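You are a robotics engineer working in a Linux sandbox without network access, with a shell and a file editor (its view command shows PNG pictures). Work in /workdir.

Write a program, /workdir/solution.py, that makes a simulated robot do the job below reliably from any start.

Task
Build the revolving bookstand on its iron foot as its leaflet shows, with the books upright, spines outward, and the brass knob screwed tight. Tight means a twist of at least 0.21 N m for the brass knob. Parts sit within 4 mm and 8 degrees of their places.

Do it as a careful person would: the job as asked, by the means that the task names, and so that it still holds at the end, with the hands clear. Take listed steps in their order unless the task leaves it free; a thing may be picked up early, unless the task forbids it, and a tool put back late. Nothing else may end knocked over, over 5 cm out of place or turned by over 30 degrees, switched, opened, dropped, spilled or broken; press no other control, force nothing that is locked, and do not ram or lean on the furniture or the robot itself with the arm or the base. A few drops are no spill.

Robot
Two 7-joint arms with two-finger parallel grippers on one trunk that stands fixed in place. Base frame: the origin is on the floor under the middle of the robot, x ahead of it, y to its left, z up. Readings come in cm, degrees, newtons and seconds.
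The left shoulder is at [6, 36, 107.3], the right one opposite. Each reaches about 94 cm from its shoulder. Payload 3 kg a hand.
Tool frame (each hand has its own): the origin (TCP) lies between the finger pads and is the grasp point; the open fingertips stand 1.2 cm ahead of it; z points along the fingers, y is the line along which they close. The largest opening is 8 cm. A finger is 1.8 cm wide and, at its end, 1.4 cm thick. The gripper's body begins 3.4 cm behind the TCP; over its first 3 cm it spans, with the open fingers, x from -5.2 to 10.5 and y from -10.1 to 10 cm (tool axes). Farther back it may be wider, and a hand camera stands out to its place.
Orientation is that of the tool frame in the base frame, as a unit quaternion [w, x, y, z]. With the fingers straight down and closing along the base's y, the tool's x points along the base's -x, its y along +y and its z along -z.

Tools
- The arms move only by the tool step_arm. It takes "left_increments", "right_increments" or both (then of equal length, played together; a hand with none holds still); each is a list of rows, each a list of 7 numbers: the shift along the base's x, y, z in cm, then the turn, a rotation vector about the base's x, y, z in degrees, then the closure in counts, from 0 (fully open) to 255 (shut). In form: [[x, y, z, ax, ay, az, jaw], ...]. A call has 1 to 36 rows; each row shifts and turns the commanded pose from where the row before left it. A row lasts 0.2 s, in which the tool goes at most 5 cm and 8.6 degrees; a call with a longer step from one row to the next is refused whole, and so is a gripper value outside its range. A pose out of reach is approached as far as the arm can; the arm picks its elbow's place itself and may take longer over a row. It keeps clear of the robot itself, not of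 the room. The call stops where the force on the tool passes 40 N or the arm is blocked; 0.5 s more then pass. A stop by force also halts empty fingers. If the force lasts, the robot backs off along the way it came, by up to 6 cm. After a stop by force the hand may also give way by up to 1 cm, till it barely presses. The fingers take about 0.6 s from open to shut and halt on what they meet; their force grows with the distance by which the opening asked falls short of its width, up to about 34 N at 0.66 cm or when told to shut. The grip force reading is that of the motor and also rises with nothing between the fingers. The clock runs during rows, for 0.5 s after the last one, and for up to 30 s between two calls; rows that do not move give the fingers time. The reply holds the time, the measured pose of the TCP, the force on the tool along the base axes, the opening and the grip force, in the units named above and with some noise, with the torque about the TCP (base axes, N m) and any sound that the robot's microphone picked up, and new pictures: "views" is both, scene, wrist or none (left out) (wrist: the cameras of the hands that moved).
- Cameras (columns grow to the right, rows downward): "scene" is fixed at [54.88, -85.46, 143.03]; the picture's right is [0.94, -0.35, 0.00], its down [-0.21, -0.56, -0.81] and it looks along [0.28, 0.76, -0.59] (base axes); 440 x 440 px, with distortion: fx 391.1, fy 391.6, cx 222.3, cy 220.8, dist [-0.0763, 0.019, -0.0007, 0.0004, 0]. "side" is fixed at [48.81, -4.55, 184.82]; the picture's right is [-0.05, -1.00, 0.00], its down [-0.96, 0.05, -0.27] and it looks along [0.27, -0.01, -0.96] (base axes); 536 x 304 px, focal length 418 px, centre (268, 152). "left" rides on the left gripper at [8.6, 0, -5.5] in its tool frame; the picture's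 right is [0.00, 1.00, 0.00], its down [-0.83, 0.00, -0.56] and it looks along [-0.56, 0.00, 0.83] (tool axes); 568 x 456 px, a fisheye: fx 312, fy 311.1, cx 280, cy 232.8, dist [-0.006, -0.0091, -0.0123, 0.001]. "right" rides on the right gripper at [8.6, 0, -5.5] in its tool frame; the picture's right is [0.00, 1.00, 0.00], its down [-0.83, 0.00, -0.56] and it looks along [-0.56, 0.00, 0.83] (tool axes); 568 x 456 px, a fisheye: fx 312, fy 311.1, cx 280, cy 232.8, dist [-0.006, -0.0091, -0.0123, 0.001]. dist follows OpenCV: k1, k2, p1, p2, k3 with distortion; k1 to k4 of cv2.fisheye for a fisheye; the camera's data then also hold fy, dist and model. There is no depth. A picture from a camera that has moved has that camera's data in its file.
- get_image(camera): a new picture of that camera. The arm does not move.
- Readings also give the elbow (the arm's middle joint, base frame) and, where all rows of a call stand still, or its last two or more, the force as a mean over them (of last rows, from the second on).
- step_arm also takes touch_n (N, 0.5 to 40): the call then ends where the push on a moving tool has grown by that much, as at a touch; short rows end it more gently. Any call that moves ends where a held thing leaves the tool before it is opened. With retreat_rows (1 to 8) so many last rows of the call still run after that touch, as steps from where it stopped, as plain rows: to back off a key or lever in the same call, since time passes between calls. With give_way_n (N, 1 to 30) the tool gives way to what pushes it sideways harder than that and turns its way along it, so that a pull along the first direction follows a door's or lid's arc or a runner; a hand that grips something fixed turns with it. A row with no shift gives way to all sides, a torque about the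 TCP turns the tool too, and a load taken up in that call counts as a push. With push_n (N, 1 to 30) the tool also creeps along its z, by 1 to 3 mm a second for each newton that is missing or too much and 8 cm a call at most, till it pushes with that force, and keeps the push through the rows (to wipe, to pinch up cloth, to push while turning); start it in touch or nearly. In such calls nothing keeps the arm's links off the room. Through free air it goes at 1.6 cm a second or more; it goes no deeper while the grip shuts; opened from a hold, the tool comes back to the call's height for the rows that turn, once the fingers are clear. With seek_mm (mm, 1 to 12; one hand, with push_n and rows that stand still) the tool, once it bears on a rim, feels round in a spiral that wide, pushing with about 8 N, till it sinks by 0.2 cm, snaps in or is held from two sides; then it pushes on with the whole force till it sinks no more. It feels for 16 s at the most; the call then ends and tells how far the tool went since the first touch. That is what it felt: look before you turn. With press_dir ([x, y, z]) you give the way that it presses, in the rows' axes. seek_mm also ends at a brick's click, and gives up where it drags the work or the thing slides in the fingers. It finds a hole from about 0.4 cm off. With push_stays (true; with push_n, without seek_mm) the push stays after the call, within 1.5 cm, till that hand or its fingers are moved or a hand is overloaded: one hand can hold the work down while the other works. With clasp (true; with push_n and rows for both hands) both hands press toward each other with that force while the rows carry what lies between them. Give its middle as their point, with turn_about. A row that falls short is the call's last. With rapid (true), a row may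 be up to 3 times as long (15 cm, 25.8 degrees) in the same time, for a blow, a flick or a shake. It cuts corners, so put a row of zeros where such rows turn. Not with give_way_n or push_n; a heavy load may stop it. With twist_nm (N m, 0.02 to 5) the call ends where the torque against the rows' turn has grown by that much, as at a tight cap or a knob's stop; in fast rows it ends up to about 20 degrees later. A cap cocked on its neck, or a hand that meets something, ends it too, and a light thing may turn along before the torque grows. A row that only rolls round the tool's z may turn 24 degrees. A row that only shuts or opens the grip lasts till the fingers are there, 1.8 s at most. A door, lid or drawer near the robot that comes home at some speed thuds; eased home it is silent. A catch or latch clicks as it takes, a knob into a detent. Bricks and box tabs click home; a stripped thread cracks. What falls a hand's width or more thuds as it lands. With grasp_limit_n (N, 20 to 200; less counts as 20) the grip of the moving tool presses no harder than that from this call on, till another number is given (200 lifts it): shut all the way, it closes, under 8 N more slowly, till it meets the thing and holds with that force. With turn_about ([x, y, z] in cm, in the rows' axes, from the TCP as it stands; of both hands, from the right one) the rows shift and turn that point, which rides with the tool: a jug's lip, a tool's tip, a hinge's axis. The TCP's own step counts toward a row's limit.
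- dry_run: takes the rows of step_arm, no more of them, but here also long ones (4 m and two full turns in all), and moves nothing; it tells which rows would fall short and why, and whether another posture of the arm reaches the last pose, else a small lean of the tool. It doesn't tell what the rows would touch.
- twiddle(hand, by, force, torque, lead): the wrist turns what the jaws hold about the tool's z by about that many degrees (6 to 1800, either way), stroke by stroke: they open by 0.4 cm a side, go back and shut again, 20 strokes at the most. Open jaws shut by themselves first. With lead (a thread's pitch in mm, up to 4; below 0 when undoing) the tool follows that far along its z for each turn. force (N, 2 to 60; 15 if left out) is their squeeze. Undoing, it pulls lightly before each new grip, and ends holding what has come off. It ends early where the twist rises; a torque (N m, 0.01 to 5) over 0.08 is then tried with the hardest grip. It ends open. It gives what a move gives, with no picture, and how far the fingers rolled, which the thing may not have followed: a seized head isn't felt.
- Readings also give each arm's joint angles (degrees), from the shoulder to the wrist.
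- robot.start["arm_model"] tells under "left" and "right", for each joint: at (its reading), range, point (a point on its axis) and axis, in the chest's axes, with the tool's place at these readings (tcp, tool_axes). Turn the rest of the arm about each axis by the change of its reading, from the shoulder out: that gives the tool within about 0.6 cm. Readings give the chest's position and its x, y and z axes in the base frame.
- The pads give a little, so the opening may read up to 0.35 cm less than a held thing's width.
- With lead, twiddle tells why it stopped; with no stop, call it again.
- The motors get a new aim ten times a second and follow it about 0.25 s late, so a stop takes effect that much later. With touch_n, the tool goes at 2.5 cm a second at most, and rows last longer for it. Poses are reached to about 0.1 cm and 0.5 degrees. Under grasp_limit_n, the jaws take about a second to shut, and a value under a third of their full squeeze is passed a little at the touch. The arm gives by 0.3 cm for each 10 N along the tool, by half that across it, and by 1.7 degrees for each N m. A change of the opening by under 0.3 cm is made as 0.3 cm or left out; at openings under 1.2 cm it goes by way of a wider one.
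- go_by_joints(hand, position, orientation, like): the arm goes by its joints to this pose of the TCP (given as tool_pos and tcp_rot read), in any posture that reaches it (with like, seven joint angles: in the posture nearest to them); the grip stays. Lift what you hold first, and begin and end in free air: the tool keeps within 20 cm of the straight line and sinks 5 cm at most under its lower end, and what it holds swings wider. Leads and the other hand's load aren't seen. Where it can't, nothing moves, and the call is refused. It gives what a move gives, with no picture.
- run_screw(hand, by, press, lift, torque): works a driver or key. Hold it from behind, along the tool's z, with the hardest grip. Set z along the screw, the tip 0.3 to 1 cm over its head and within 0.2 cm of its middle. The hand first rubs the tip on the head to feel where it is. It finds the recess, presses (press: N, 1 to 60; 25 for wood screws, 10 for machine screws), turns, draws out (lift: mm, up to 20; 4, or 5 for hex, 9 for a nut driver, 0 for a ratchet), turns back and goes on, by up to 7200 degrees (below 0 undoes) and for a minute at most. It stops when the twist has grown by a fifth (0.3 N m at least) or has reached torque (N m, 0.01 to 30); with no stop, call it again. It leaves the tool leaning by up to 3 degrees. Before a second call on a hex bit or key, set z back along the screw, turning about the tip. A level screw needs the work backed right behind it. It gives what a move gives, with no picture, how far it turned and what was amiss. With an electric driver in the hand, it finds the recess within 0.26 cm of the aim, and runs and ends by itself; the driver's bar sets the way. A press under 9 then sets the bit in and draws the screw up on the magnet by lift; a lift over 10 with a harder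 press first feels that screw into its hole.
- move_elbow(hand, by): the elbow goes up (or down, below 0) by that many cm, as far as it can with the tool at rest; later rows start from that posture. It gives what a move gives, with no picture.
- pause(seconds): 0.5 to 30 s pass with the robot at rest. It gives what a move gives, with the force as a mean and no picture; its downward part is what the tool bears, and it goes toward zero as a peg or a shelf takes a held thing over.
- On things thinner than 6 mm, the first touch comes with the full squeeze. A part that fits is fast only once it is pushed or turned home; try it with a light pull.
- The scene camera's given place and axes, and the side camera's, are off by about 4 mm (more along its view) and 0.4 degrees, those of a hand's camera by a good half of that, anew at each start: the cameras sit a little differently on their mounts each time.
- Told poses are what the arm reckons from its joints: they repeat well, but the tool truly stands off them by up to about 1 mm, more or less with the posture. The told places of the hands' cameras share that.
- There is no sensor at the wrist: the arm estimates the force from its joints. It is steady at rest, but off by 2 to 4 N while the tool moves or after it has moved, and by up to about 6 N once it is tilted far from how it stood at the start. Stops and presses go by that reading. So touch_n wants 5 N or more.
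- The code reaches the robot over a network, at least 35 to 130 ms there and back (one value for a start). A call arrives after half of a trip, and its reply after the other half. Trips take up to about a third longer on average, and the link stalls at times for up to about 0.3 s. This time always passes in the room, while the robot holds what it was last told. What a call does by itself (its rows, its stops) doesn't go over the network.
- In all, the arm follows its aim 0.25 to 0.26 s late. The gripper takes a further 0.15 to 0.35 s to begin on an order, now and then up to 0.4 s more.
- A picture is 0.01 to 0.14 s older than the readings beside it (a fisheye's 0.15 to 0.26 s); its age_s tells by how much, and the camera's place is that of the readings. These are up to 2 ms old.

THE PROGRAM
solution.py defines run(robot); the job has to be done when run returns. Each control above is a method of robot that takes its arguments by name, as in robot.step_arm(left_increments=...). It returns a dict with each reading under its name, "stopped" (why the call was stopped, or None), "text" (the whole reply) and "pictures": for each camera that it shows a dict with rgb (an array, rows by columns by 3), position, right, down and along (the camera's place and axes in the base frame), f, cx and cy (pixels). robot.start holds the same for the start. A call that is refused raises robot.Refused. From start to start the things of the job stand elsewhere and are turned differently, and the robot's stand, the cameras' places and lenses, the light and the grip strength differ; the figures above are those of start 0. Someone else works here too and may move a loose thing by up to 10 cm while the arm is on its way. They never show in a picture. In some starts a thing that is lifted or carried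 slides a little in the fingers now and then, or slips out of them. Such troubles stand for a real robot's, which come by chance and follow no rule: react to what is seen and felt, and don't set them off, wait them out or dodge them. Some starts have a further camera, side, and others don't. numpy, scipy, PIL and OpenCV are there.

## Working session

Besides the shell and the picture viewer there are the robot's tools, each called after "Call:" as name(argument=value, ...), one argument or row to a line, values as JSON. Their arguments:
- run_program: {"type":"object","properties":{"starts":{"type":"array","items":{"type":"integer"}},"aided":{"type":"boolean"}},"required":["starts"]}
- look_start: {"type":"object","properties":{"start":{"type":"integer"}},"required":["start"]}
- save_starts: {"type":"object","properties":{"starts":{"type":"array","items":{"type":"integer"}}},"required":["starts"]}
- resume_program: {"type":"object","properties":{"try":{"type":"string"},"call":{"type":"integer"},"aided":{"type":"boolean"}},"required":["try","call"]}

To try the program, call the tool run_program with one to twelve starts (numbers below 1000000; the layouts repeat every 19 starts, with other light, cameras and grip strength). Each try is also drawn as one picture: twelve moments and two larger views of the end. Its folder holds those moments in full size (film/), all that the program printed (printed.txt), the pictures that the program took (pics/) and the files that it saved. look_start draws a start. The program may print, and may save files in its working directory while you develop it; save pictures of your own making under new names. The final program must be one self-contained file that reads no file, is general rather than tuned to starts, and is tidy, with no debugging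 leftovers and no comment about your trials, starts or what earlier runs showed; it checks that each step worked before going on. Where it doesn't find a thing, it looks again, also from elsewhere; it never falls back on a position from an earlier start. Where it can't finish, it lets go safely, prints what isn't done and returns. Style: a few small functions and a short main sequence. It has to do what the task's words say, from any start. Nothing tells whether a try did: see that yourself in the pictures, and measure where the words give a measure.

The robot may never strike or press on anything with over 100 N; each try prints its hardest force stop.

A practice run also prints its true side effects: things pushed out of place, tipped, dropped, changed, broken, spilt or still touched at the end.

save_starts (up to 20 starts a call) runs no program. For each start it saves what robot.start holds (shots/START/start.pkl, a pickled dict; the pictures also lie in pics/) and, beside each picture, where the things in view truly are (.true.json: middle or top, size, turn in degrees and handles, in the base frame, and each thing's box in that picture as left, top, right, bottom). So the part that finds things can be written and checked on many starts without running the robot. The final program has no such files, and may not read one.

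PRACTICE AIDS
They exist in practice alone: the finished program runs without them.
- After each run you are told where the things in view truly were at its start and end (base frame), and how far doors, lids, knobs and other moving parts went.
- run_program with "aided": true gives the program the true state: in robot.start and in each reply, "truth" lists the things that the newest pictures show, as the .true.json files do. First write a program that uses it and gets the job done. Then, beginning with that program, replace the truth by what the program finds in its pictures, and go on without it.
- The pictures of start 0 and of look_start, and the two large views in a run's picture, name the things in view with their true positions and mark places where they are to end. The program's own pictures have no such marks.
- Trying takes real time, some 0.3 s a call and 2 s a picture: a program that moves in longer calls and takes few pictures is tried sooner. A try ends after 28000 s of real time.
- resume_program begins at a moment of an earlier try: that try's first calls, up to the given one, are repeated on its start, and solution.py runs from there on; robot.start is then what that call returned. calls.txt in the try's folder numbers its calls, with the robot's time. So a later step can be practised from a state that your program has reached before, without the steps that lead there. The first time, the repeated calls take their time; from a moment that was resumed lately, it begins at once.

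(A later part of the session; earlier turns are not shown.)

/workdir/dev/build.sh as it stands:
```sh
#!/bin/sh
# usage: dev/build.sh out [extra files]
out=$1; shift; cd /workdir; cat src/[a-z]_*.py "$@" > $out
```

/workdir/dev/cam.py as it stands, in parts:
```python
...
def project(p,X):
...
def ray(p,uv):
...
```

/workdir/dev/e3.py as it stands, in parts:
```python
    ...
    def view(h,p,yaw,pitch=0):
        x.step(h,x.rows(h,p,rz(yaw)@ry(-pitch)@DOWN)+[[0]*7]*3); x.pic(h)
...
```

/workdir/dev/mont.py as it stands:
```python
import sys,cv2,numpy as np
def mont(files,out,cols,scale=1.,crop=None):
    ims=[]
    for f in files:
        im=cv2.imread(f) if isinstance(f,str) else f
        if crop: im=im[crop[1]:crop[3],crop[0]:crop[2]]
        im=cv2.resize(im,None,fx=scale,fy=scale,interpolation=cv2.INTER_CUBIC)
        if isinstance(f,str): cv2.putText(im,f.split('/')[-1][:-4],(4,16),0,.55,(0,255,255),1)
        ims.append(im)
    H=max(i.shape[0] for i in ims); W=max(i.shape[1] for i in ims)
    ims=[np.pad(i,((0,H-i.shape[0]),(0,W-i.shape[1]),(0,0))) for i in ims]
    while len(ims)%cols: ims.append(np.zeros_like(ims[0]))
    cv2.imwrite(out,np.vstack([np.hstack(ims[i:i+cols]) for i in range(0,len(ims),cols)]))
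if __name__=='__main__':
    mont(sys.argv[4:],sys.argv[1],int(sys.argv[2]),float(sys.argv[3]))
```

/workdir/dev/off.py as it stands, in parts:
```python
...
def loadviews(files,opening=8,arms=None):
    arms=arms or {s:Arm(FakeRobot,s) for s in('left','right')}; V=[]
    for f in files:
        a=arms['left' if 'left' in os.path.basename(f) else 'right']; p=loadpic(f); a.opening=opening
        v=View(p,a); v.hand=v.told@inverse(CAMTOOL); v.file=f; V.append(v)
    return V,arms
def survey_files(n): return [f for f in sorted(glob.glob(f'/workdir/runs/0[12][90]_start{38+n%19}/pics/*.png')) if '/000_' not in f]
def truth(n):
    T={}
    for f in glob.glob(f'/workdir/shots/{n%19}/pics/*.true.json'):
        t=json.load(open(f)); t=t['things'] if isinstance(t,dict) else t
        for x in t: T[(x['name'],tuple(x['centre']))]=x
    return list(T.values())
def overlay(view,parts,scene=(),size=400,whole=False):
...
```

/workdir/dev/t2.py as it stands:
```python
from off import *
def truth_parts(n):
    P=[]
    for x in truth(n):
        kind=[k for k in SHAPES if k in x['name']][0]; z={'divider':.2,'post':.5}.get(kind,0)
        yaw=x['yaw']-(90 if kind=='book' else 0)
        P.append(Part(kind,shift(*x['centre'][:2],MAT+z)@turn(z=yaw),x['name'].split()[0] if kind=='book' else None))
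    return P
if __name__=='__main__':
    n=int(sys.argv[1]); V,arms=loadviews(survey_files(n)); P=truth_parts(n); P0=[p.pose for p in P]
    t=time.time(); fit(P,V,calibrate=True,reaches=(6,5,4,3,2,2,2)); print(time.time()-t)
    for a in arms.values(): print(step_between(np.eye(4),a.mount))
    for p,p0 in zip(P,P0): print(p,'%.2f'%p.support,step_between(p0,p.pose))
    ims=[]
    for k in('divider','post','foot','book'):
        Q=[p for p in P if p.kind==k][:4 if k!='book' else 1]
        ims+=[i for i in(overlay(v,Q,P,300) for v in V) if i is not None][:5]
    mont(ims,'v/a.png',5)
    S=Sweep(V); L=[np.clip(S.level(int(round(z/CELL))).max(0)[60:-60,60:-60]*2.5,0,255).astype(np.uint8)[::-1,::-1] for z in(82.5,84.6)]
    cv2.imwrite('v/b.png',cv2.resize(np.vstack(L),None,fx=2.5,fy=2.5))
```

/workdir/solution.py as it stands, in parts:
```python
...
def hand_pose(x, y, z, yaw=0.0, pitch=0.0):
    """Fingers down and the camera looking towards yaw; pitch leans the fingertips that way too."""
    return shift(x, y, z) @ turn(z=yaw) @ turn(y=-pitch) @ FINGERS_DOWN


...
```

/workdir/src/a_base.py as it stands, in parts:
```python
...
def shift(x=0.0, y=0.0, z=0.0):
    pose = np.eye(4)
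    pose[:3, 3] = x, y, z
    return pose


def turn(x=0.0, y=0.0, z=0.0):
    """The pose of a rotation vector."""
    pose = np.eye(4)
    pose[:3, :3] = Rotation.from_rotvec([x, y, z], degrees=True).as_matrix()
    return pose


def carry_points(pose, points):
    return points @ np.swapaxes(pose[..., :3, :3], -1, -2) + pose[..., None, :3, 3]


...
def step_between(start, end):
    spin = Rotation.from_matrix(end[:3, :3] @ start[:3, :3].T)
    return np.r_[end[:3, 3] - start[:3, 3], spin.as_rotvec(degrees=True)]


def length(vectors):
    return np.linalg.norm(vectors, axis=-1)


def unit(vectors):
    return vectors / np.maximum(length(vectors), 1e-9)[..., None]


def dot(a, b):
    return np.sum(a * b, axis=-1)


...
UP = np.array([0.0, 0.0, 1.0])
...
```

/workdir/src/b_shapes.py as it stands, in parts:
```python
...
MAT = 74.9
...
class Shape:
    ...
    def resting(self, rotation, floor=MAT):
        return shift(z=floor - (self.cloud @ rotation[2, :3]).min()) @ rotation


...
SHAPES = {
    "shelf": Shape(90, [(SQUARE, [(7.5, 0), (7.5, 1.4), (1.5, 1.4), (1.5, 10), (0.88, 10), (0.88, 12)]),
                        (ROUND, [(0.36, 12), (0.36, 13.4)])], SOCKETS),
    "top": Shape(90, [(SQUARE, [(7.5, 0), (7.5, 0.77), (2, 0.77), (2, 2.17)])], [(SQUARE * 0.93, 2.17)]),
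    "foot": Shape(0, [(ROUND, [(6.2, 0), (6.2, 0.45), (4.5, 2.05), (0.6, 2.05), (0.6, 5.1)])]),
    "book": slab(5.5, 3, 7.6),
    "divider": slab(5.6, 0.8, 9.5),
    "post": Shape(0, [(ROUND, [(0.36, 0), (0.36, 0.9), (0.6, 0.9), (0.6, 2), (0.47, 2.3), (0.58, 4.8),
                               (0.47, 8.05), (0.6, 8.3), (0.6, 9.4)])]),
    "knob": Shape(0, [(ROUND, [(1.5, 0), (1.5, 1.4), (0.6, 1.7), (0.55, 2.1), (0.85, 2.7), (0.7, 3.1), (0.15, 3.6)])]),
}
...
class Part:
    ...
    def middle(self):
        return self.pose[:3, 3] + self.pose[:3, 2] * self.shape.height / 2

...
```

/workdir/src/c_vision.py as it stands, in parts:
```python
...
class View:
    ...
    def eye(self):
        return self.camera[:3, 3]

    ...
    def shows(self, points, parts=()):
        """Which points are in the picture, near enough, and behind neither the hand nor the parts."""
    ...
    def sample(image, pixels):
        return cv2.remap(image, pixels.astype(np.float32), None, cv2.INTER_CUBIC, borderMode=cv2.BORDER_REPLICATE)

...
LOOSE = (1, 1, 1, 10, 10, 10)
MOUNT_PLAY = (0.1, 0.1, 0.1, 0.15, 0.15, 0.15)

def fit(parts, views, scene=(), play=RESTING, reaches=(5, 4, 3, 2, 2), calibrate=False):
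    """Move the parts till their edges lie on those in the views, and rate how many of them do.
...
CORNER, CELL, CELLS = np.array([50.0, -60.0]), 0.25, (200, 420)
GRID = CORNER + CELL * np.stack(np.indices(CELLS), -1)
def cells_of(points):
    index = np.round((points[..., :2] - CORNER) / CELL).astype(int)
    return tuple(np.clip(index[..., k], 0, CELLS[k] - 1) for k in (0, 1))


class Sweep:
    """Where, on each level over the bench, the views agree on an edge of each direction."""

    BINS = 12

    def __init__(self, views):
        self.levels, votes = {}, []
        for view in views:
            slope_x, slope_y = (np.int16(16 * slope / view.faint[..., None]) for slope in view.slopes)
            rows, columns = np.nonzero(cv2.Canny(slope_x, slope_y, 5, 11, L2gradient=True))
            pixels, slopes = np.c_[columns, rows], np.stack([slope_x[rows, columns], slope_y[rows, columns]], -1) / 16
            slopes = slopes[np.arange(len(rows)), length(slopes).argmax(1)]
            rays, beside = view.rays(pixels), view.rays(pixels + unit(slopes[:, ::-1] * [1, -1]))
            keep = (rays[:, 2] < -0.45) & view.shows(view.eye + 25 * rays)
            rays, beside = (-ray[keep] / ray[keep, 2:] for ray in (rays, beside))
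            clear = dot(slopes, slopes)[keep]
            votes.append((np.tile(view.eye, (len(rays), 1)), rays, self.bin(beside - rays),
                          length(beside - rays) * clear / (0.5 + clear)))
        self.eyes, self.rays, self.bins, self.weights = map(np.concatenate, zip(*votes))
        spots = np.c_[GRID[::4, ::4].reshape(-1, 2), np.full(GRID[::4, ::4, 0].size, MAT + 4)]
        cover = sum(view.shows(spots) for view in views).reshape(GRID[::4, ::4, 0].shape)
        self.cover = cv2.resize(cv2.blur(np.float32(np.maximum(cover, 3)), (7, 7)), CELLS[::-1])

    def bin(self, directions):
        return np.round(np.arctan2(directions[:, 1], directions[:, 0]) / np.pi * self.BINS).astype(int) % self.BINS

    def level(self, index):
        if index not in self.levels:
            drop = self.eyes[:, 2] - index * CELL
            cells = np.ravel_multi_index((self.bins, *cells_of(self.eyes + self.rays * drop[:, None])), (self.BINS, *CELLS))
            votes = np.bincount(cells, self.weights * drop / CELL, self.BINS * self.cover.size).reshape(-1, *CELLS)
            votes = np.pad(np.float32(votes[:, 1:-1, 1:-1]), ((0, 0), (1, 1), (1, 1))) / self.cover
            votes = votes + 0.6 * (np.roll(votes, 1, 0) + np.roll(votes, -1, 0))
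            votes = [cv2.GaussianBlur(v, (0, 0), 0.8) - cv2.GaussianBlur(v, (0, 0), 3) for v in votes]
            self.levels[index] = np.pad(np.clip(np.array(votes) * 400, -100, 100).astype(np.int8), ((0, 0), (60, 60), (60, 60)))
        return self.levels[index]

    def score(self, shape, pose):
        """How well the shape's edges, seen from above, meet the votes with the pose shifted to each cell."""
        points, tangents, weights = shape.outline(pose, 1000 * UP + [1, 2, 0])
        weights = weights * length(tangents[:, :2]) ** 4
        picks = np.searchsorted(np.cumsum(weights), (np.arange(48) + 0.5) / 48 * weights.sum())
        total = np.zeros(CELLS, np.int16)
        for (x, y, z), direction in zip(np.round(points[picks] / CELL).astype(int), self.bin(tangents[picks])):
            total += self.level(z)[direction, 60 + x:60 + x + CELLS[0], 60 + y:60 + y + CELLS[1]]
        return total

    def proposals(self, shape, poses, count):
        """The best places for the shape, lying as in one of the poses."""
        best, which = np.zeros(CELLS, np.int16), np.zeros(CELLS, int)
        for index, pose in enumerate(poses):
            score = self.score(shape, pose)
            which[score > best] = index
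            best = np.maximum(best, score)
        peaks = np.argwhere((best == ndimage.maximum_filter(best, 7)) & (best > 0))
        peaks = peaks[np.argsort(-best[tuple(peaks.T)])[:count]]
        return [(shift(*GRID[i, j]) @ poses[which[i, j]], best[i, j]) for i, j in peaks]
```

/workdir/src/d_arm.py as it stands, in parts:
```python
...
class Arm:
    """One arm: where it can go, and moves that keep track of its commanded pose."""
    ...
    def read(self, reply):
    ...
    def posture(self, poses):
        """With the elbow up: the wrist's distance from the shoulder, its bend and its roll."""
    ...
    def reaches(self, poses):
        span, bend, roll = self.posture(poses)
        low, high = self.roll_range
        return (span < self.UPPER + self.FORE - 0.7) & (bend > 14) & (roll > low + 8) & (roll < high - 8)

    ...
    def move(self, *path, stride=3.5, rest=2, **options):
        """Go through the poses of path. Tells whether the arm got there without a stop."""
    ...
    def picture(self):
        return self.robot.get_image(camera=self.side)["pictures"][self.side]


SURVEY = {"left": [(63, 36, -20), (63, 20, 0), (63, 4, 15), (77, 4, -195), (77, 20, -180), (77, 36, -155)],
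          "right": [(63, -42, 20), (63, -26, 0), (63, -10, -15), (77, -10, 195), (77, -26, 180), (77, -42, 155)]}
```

View /workdir/v/a.png

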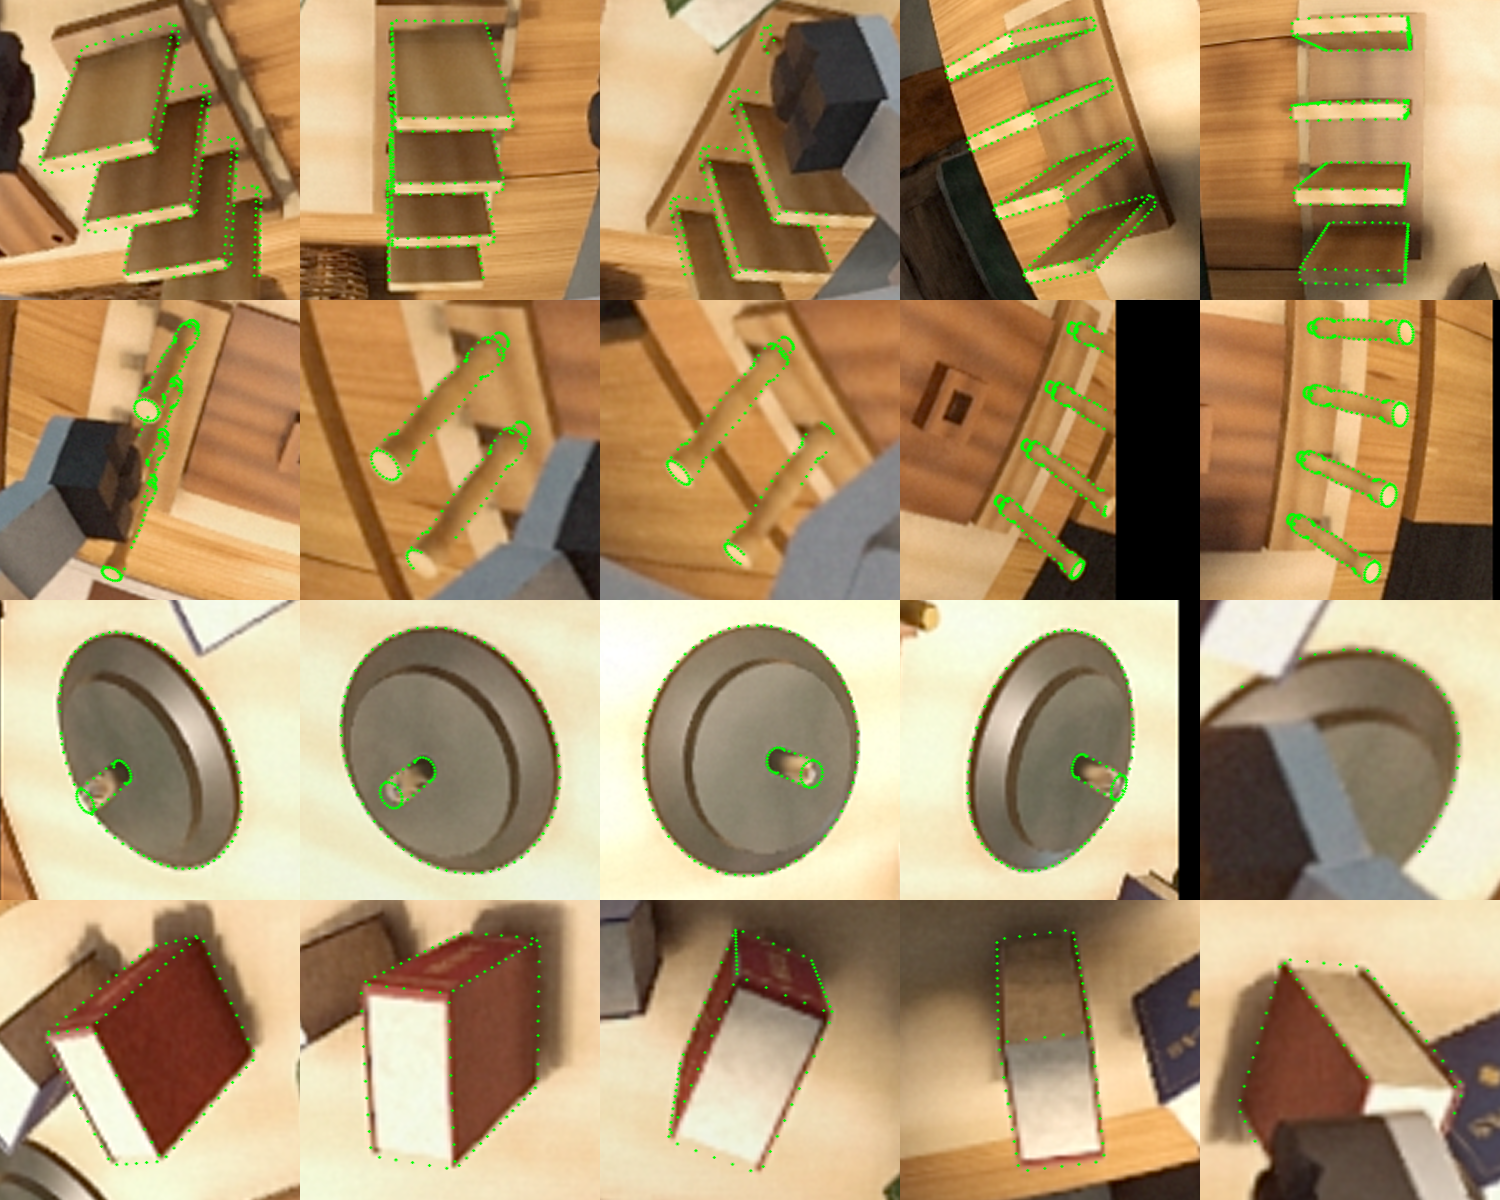

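View /workdir/v/b.png

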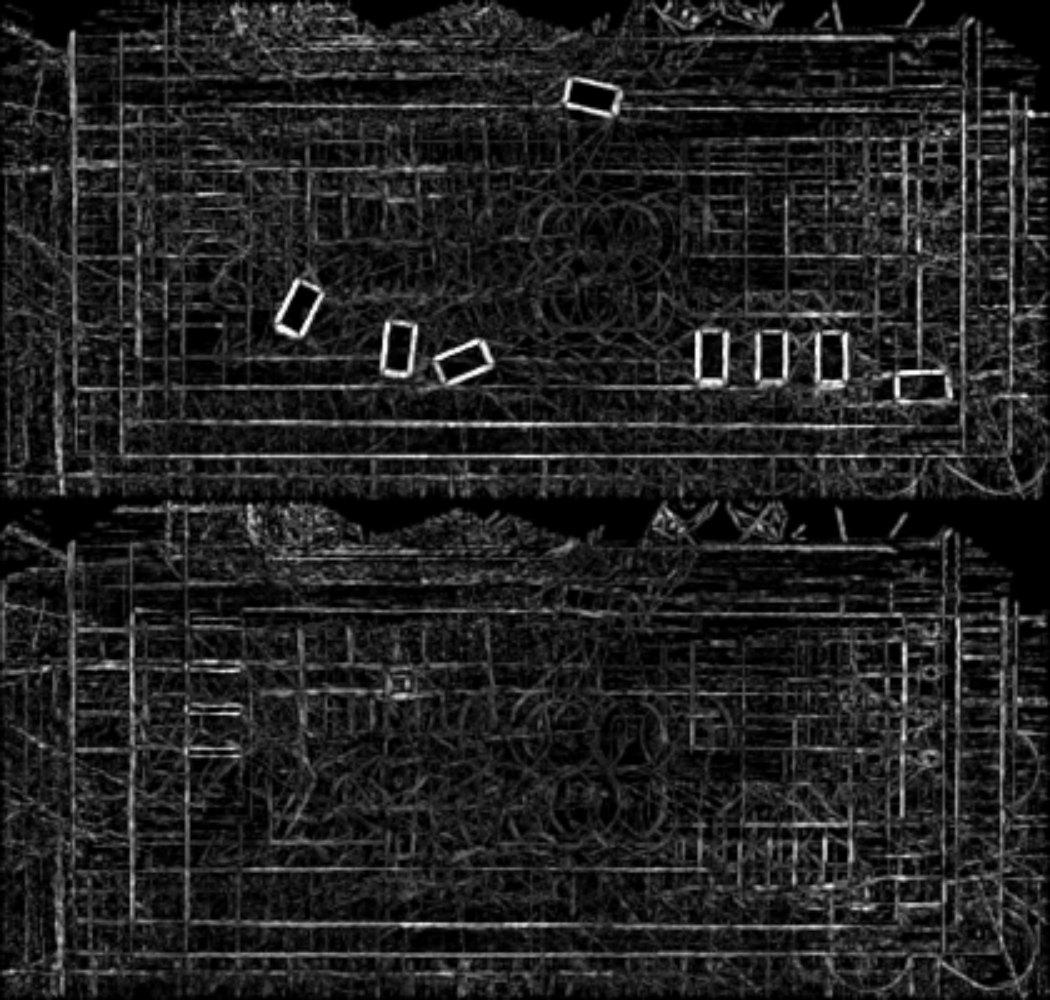

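```bash
cd /workdir; python3 - <<'E'
import re
s=open('src/b_shapes.py').read()
s=s.replace('''[(6.2, 0), (6.2, 0.45), (4.5, 2.05), (0.6, 2.05), (0.6, 5.1)])]),''','''[(6.2, 0), (6.2, 0.45), (4.5, 1.65), (4.5, 2.05), (0.6, 2.05), (0.6, 4.9), (0.45, 5.1)])]),''')
s=s.replace('''(0.6, 0.9), (0.6, 2), (0.47, 2.3), (0.58, 4.8),
                               (0.47, 8.05), (0.6, 8.3), (0.6, 9.4)])]),''','''(0.6, 0.9), (0.6, 1.7), (0.49, 2.7), (0.58, 4.8),
                               (0.48, 7.7), (0.6, 8.7), (0.6, 9.4)])]),''')
open('src/b_shapes.py','w').write(s)
s=open('src/c_vision.py').read()
s=s.replace("MOUNT_PLAY = (0.1, 0.1, 0.1, 0.15, 0.15, 0.15)","MOUNT_PLAY = (0.1, 0.1, 0.2, 0.15, 0.15, 0.15)")
a=s.index('class Sweep')
s=s[:a]+'''class Sweep:
    """Where, on each level over the bench, the views agree on an edge: one map for each level
    direction, and a last one for upright edges."""

    BINS, BORDER = 12, 60

    def __init__(self, views):
        self.levels = {}
        self.eyes, self.rays, self.bins, self.weights = map(np.concatenate, zip(*map(self.votes, views)))
        spots = np.insert(GRID[::4, ::4], 2, MAT + 4, axis=2)
        cover = sum(view.shows(spots.reshape(-1, 3)) for view in views).reshape(spots.shape[:2])
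        self.cover = cv2.resize(cv2.blur(np.float32(np.maximum(cover, 3)), (7, 7)), CELLS[::-1])

    def votes(self, view):
        slope_x, slope_y = (np.int16(16 * slope / view.faint[..., None]) for slope in view.slopes)
        rows, columns = np.nonzero(cv2.Canny(slope_x, slope_y, 6, 12, L2gradient=True))
        pixels, slopes = np.c_[columns, rows], np.stack([slope_x[rows, columns], slope_y[rows, columns]], -1) / 16
        slopes = slopes[np.arange(len(rows)), length(slopes).argmax(1)]
        rays, beside = view.rays(pixels), view.rays(pixels + unit(slopes[:, ::-1] * [1, -1]))
        keep = (rays[:, 2] < -0.45) & view.shows(view.eye + 25 * rays)
        rays, beside = (-ray[keep] / ray[keep, 2:] for ray in (rays, beside))
        clear = dot(slopes, slopes)[keep]
        weights = length(beside - rays) * clear / (0.7 + clear)
        upright = (length(np.cross(unit(beside - rays), unit(rays * [1, 1, 0]))) < 0.2) & (length(rays[:, :2]) > 0.2)
        rays, bins = np.r_[rays, rays[upright]], np.r_[self.bin(beside - rays), np.full(upright.sum(), self.BINS)]
        return np.tile(view.eye, (len(rays), 1)), rays, bins, np.r_[weights, 1.5 * weights[upright]]

    def bin(self, directions):
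        level = np.round(np.arctan2(directions[:, 1], directions[:, 0]) / np.pi * self.BINS).astype(int) % self.BINS
        return np.where(np.abs(directions[:, 2]) > 0.97, self.BINS, level)

    def level(self, index):
        if index not in self.levels:
            drop = self.eyes[:, 2] - index * CELL
            size = (self.BINS + 1, *CELLS)
            cells = np.ravel_multi_index((self.bins, *cells_of(self.eyes + self.rays * drop[:, None])), size)
            votes = np.bincount(cells, self.weights * drop / CELL, np.prod(size)).reshape(size)
            votes = np.pad(np.float32(votes[:, 1:-1, 1:-1]), ((0, 0), (1, 1), (1, 1))) / self.cover
            votes[:-1] += 0.6 * (np.roll(votes[:-1], 1, 0) + np.roll(votes[:-1], -1, 0))
            votes = np.array([cv2.GaussianBlur(v, (0, 0), 0.7) - cv2.GaussianBlur(v, (0, 0), 3) for v in votes])
            self.levels[index] = np.pad(np.int8(120 * np.tanh(3 * votes)), [(0, 0)] + [(self.BORDER,) * 2] * 2)
        return self.levels[index]

    def score(self, shape, pose):
        """How well the shape's edges meet the votes, with the pose shifted to each cell."""
        tangents = shape.tangents @ pose[:3, :3].T
        facing = np.maximum(shape.one_face @ pose[2, :3], shape.other_face @ pose[2, :3])
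        weights = shape.weights * np.where(shape.sharp, np.clip(0.4 + facing, 0, 1), 0.15 * (np.abs(facing) < 0.5))
        picks = np.searchsorted(np.cumsum(weights), (np.arange(64) + 0.5) / 64 * weights.sum())
        cells = np.round(carry_points(pose, shape.points[picks]) / CELL).astype(int) + [self.BORDER, self.BORDER, 0]
        total = np.zeros(CELLS, np.int16)
        for (x, y, z), direction in zip(cells, self.bin(tangents[picks])):
            total += self.level(z)[direction, x:x + CELLS[0], y:y + CELLS[1]]
        return total

    def proposals(self, shape, poses, count):
        """The best places for the shape, lying as in one of the poses."""
        best, which = np.zeros(CELLS, np.int16), np.zeros(CELLS, int)
        for index, pose in enumerate(poses):
            score = self.score(shape, pose)
            which[score > best] = index
            best = np.maximum(best, score)
        peaks = np.argwhere((best == ndimage.maximum_filter(best, 7)) & (best > 0))
        peaks = peaks[np.argsort(-best[tuple(peaks.T)])[:count]]
        return [(shift(*GRID[i, j]) @ poses[which[i, j]], best[i, j]) for i, j in peaks]
'''
open('src/c_vision.py','w').write(s)
E
cat > dev/t1.py <<'E'
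from off import *
from t2 import truth_parts
for n in map(int,sys.argv[1:]):
  V,arms=loadviews(survey_files(n)); T=truth(n)
  fit(truth_parts(n),V,calibrate=True,reaches=(6,5,4,3,2,2,2)); S=Sweep(V); print('--',n)
  for kind,cnt,lift,step in(('shelf',1,0,3),('top',1,0,3),('foot',1,0,0),('book',8,0,6),('divider',4,.2,6),('post',4,.5,0),('knob',1,0,0)):
    sh=SHAPES[kind]; t=time.time()
    poses=[turn(z=a)@sh.resting(np.eye(4),MAT+lift) for a in (np.arange(0,sh.period,step) if step else [0])]
    pr=S.proposals(sh,poses,cnt+3); t1=time.time()-t; out=[]
    for p,s in pr:
        q=Part(kind,p); fit([q],V)
        d=min([np.hypot(*(q.middle()-x['centre'])[:2]) for x in T if kind in x['name']]+[9])
        out.append('%d:%.2f%s'%(s/100,q.support,'*' if d<.3 else '(%.0f,%.0f)'%tuple(q.pose[:2,3])))
    print(kind,*out)
E
time python3 dev/t1.py 2 5 11
```

```text
-- 2
shelf 31:0.81* 14:0.30(81,7) 13:0.30(82,2) 13:0.25(83,-38)
top 44:0.79(79,-38) 20:0.39(83,-38) 18:0.45(81,5) 18:0.36(79,-41)
foot 37:0.72* 6:0.15(82,-50) 6:0.18(77,-54) 6:0.15(93,6)
book 45:0.70(69,15) 41:0.64* 38:0.62* 37:0.64* 37:0.72* 36:0.67* 36:0.59* 31:0.51(64,-32) 26:0.34(64,-35) 25:0.35(64,-29) 24:0.28(68,12)
divider 36:0.59* 27:0.63* 22:0.59* 19:0.32(77,20) 18:0.38(69,14) 17:0.31(81,20) 17:0.27(83,34)
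post 22:0.39(83,21) 19:0.25(62,-44) 19:0.33(83,37) 18:0.16(68,6) 17:0.28(66,15) 17:0.30(79,21) 17:0.26(75,20)
knob 19:0.57(58,-21) 9:0.25(79,-39) 8:0.22(87,11) 7:0.18(62,6)
-- 5
shelf 27:0.70* 13:0.27(81,17) 11:0.24(82,11) 11:0.28(78,14)
top 41:0.79(79,-27) 16:0.36(76,-28) 15:0.27(77,-23) 15:0.36(81,-26)
foot 37:0.71* 6:0.14(63,-26) 6:0.17(78,28) 5:0.17(84,20)
book 43:0.70* 43:0.63* 41:0.64(69,15) 40:0.57* 39:0.65* 37:0.65* 34:0.53* 29:0.50(61,-27) 24:0.26(56,19) 23:0.25(56,13) 22:0.23(56,17)
divider 28:0.58* 27:0.61* 22:0.55* 22:0.54* 21:0.40(60,2) 19:0.34(60,-0) 18:0.26(86,41)
post 18:0.23(83,42) 17:0.09(68,-4) 17:0.23(58,2) 16:0.19(57,-8) 16:0.19(57,-36) 16:0.34(82,31) 15:0.23(83,44)
knob 8:0.28(55,-18) 8:0.28(98,-24) 7:0.18(88,-43) 7:0.24(82,8)
-- 11
shelf 31:0.77* 16:0.31(81,22) 13:0.32(81,21) 12:0.27(81,16)
top 33:0.77(88,-22) 17:0.40(81,19) 15:0.34(86,-22) 14:0.37(91,-22)
foot 39:0.74* 6:0.17(84,34) 6:0.17(84,-44) 6:0.17(78,36)
book 48:0.72(66,6) 45:0.69* 44:0.66* 36:0.58* 35:0.61(66,-23) 34:0.66* 34:0.59* 32:0.66* 27:0.37(56,-6) 24:0.32(56,-4) 24:0.32(56,-7)
divider 30:0.63* 29:0.55* 27:0.61* 25:0.47(82,36) 23:0.58* 22:0.33(86,34) 20:0.41(83,32)
post 19:0.33(82,33) 18:0.34(74,31) 17:0.58* 17:0.53* 17:0.17(66,-43) 17:0.20(69,5) 16:0.26(64,7)
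knob 18:0.60(65,-8) 8:0.17(55,-38) 8:0.18(55,-40) 8:0.17(55,-36)
real	0m18.232s
user	0m17.258s
sys	0m0.691s
```

```bash
cd /workdir; cat > dev/t3.py <<'E'
from off import *
fs=[f'/workdir/runs/016_start19/pics/{n:03d}_right.png' for n in(78,80,83,85,88)]
V,arms=loadviews(fs,opening=6)
from cam import tri
k=Part('knob',shift(0,0,MAT)); h=V[0].hand; k.pose=shift(h[0,3],h[1,3],MAT)
fit([k],V,calibrate=True,reaches=(10,8,6,5,4,3,3,2,2)); print(k.pose[:3,3],k.support,step_between(np.eye(4),arms['right'].mount))
ims=[overlay(v,[k],size=300) for v in V]
def side(v,x,y,z0,z1,w,s):
    c=np.array([x,y,MAT+2.5]); d=unit(c-v.eye); e=unit(np.cross(d,UP)); a=np.arange(-w,w,1/s); z=np.arange(z1,z0,-1/s); A,Z=np.meshgrid(a,z)
    P=np.array([x,y,MAT])+A[...,None]*e+Z[...,None]*UP
    im=v.sample(v.rgb[:,:,::-1].copy(),v.project(P.reshape(-1,3)).reshape(*A.shape,2)); im=(255*(im/255.)**.6).astype(np.uint8)
    for j in np.arange(0,z1,.5):
        for k_ in(-1.5,-1,-.5,0,.5,1,1.5): cv2.drawMarker(im,(int((k_+w)*s),int((z1-j)*s)),(0,255,0),0,3)
        cv2.putText(im,str(j),(0,int((z1-j)*s)+4),0,.35,(0,255,255),1)
    print('elev',np.degrees(np.arcsin(-d[2])))
    return im
ims+=[side(v,*k.pose[:2,3],-.5,4.5,2.5,60) for v in V]
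mont(ims,'v/a.png',5)
E
python3 dev/t3.py
```

```text
[ 80.   -25.98  74.9 ] 0.5976110958141777 [ 0.07 -0.16  0.03  0.02 -0.05 -0.03]
elev 26.098835742631767
elev 48.97551895958273
elev 49.091572751641166
elev 48.86426529675795
elev 46.370516951406394
```

View /workdir/v/a.png

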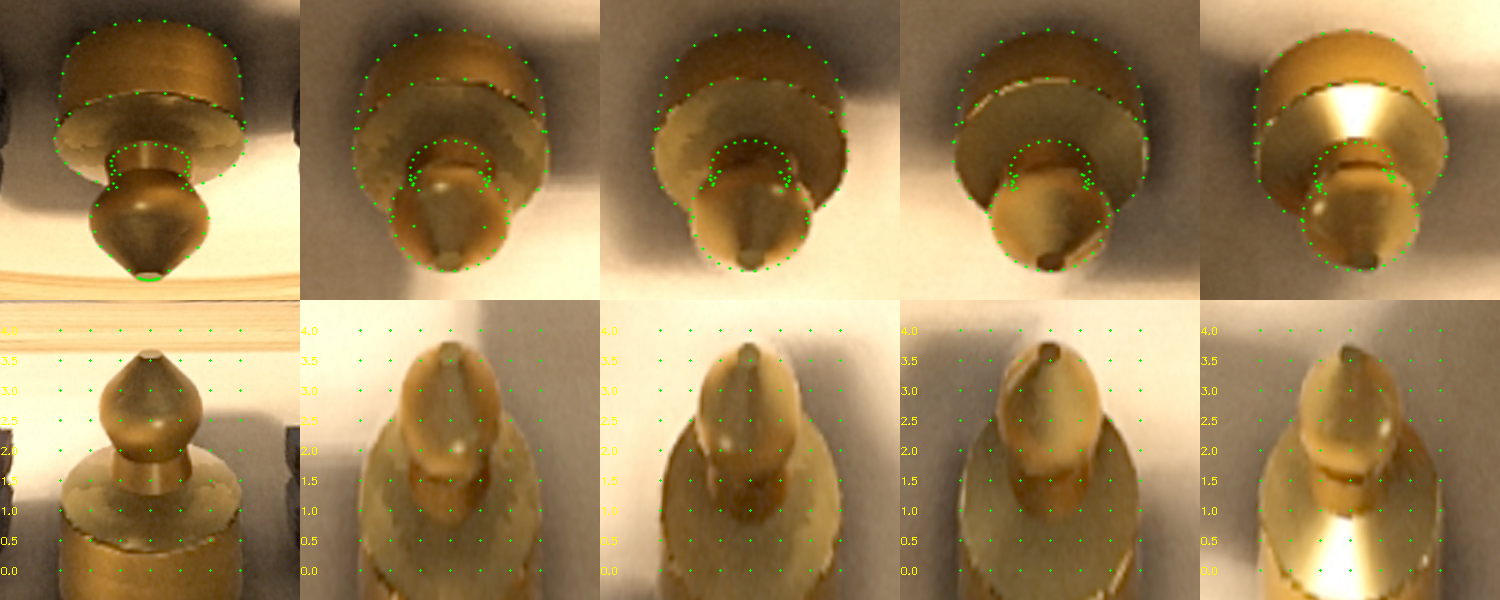

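```bash
cd /workdir; python3 - <<'E'
s=open('src/b_shapes.py').read()
s=s.replace("(1.5, 1.4), (0.6, 1.7), (0.55, 2.1), (0.85, 2.7), (0.7, 3.1), (0.15, 3.6)","(1.5, 1.4), (0.65, 1.65), (0.55, 2.15), (0.85, 2.7), (0.7, 3.1), (0.19, 3.6)")
open('src/b_shapes.py','w').write(s)
s=open('src/d_arm.py').read()
s=s[:s.index('SURVEY = {')].rstrip()+'\n'
open('src/d_arm.py','w').write(s)
E
cat > dev/s1.py <<'E'

SURVEY = {"left": [(62, 24, 0), (67, 6, 0), (73, 8, -90), (77, -3, -180), (80, 20, -180), (71, 26, -100)],
          "right": [(64, -37, 0), (69, -19, 0), (75, -17, 90), (75, -15, 180), (82, -33, 180), (69, -39, 100)]}

def run(robot):
    arms=[Arm(robot,s) for s in('left','right')]
    park=lambda a: a.move(hand_pose(48,48*a.sign,105))
    park(arms[1])
    for a in arms:
        for x,y,yaw in SURVEY[a.side]:
            a.move(hand_pose(x,y,100,yaw,-15)); a.picture()
            if length(step_between(a.aim,a.pose))>1 or a.stopped: print(a.side,x,y,np.round(step_between(a.aim,a.pose),2),a.stopped)
        park(a)
E
dev/build.sh solution.py dev/s1.py; python3 - <<'E'
import pickle,sys
sys.path.insert(0,'/workdir')
from solution import *
class R: start=pickle.load(open('/workdir/shots/0/start.pkl','rb'))
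for s in('left','right'):
    a=Arm(R,s); print([(int(a.posture(hand_pose(x,y,100,yaw,-15))[0]),bool(a.reaches(hand_pose(x,y,100,yaw,-15)))) for x,y,yaw in SURVEY[s]])
E
```

```text
[(56, True), (66, True), (67, True), (68, True), (62, True), (58, True)]
[(57, True), (63, True), (65, True), (59, True), (63, True), (55, True)]
```

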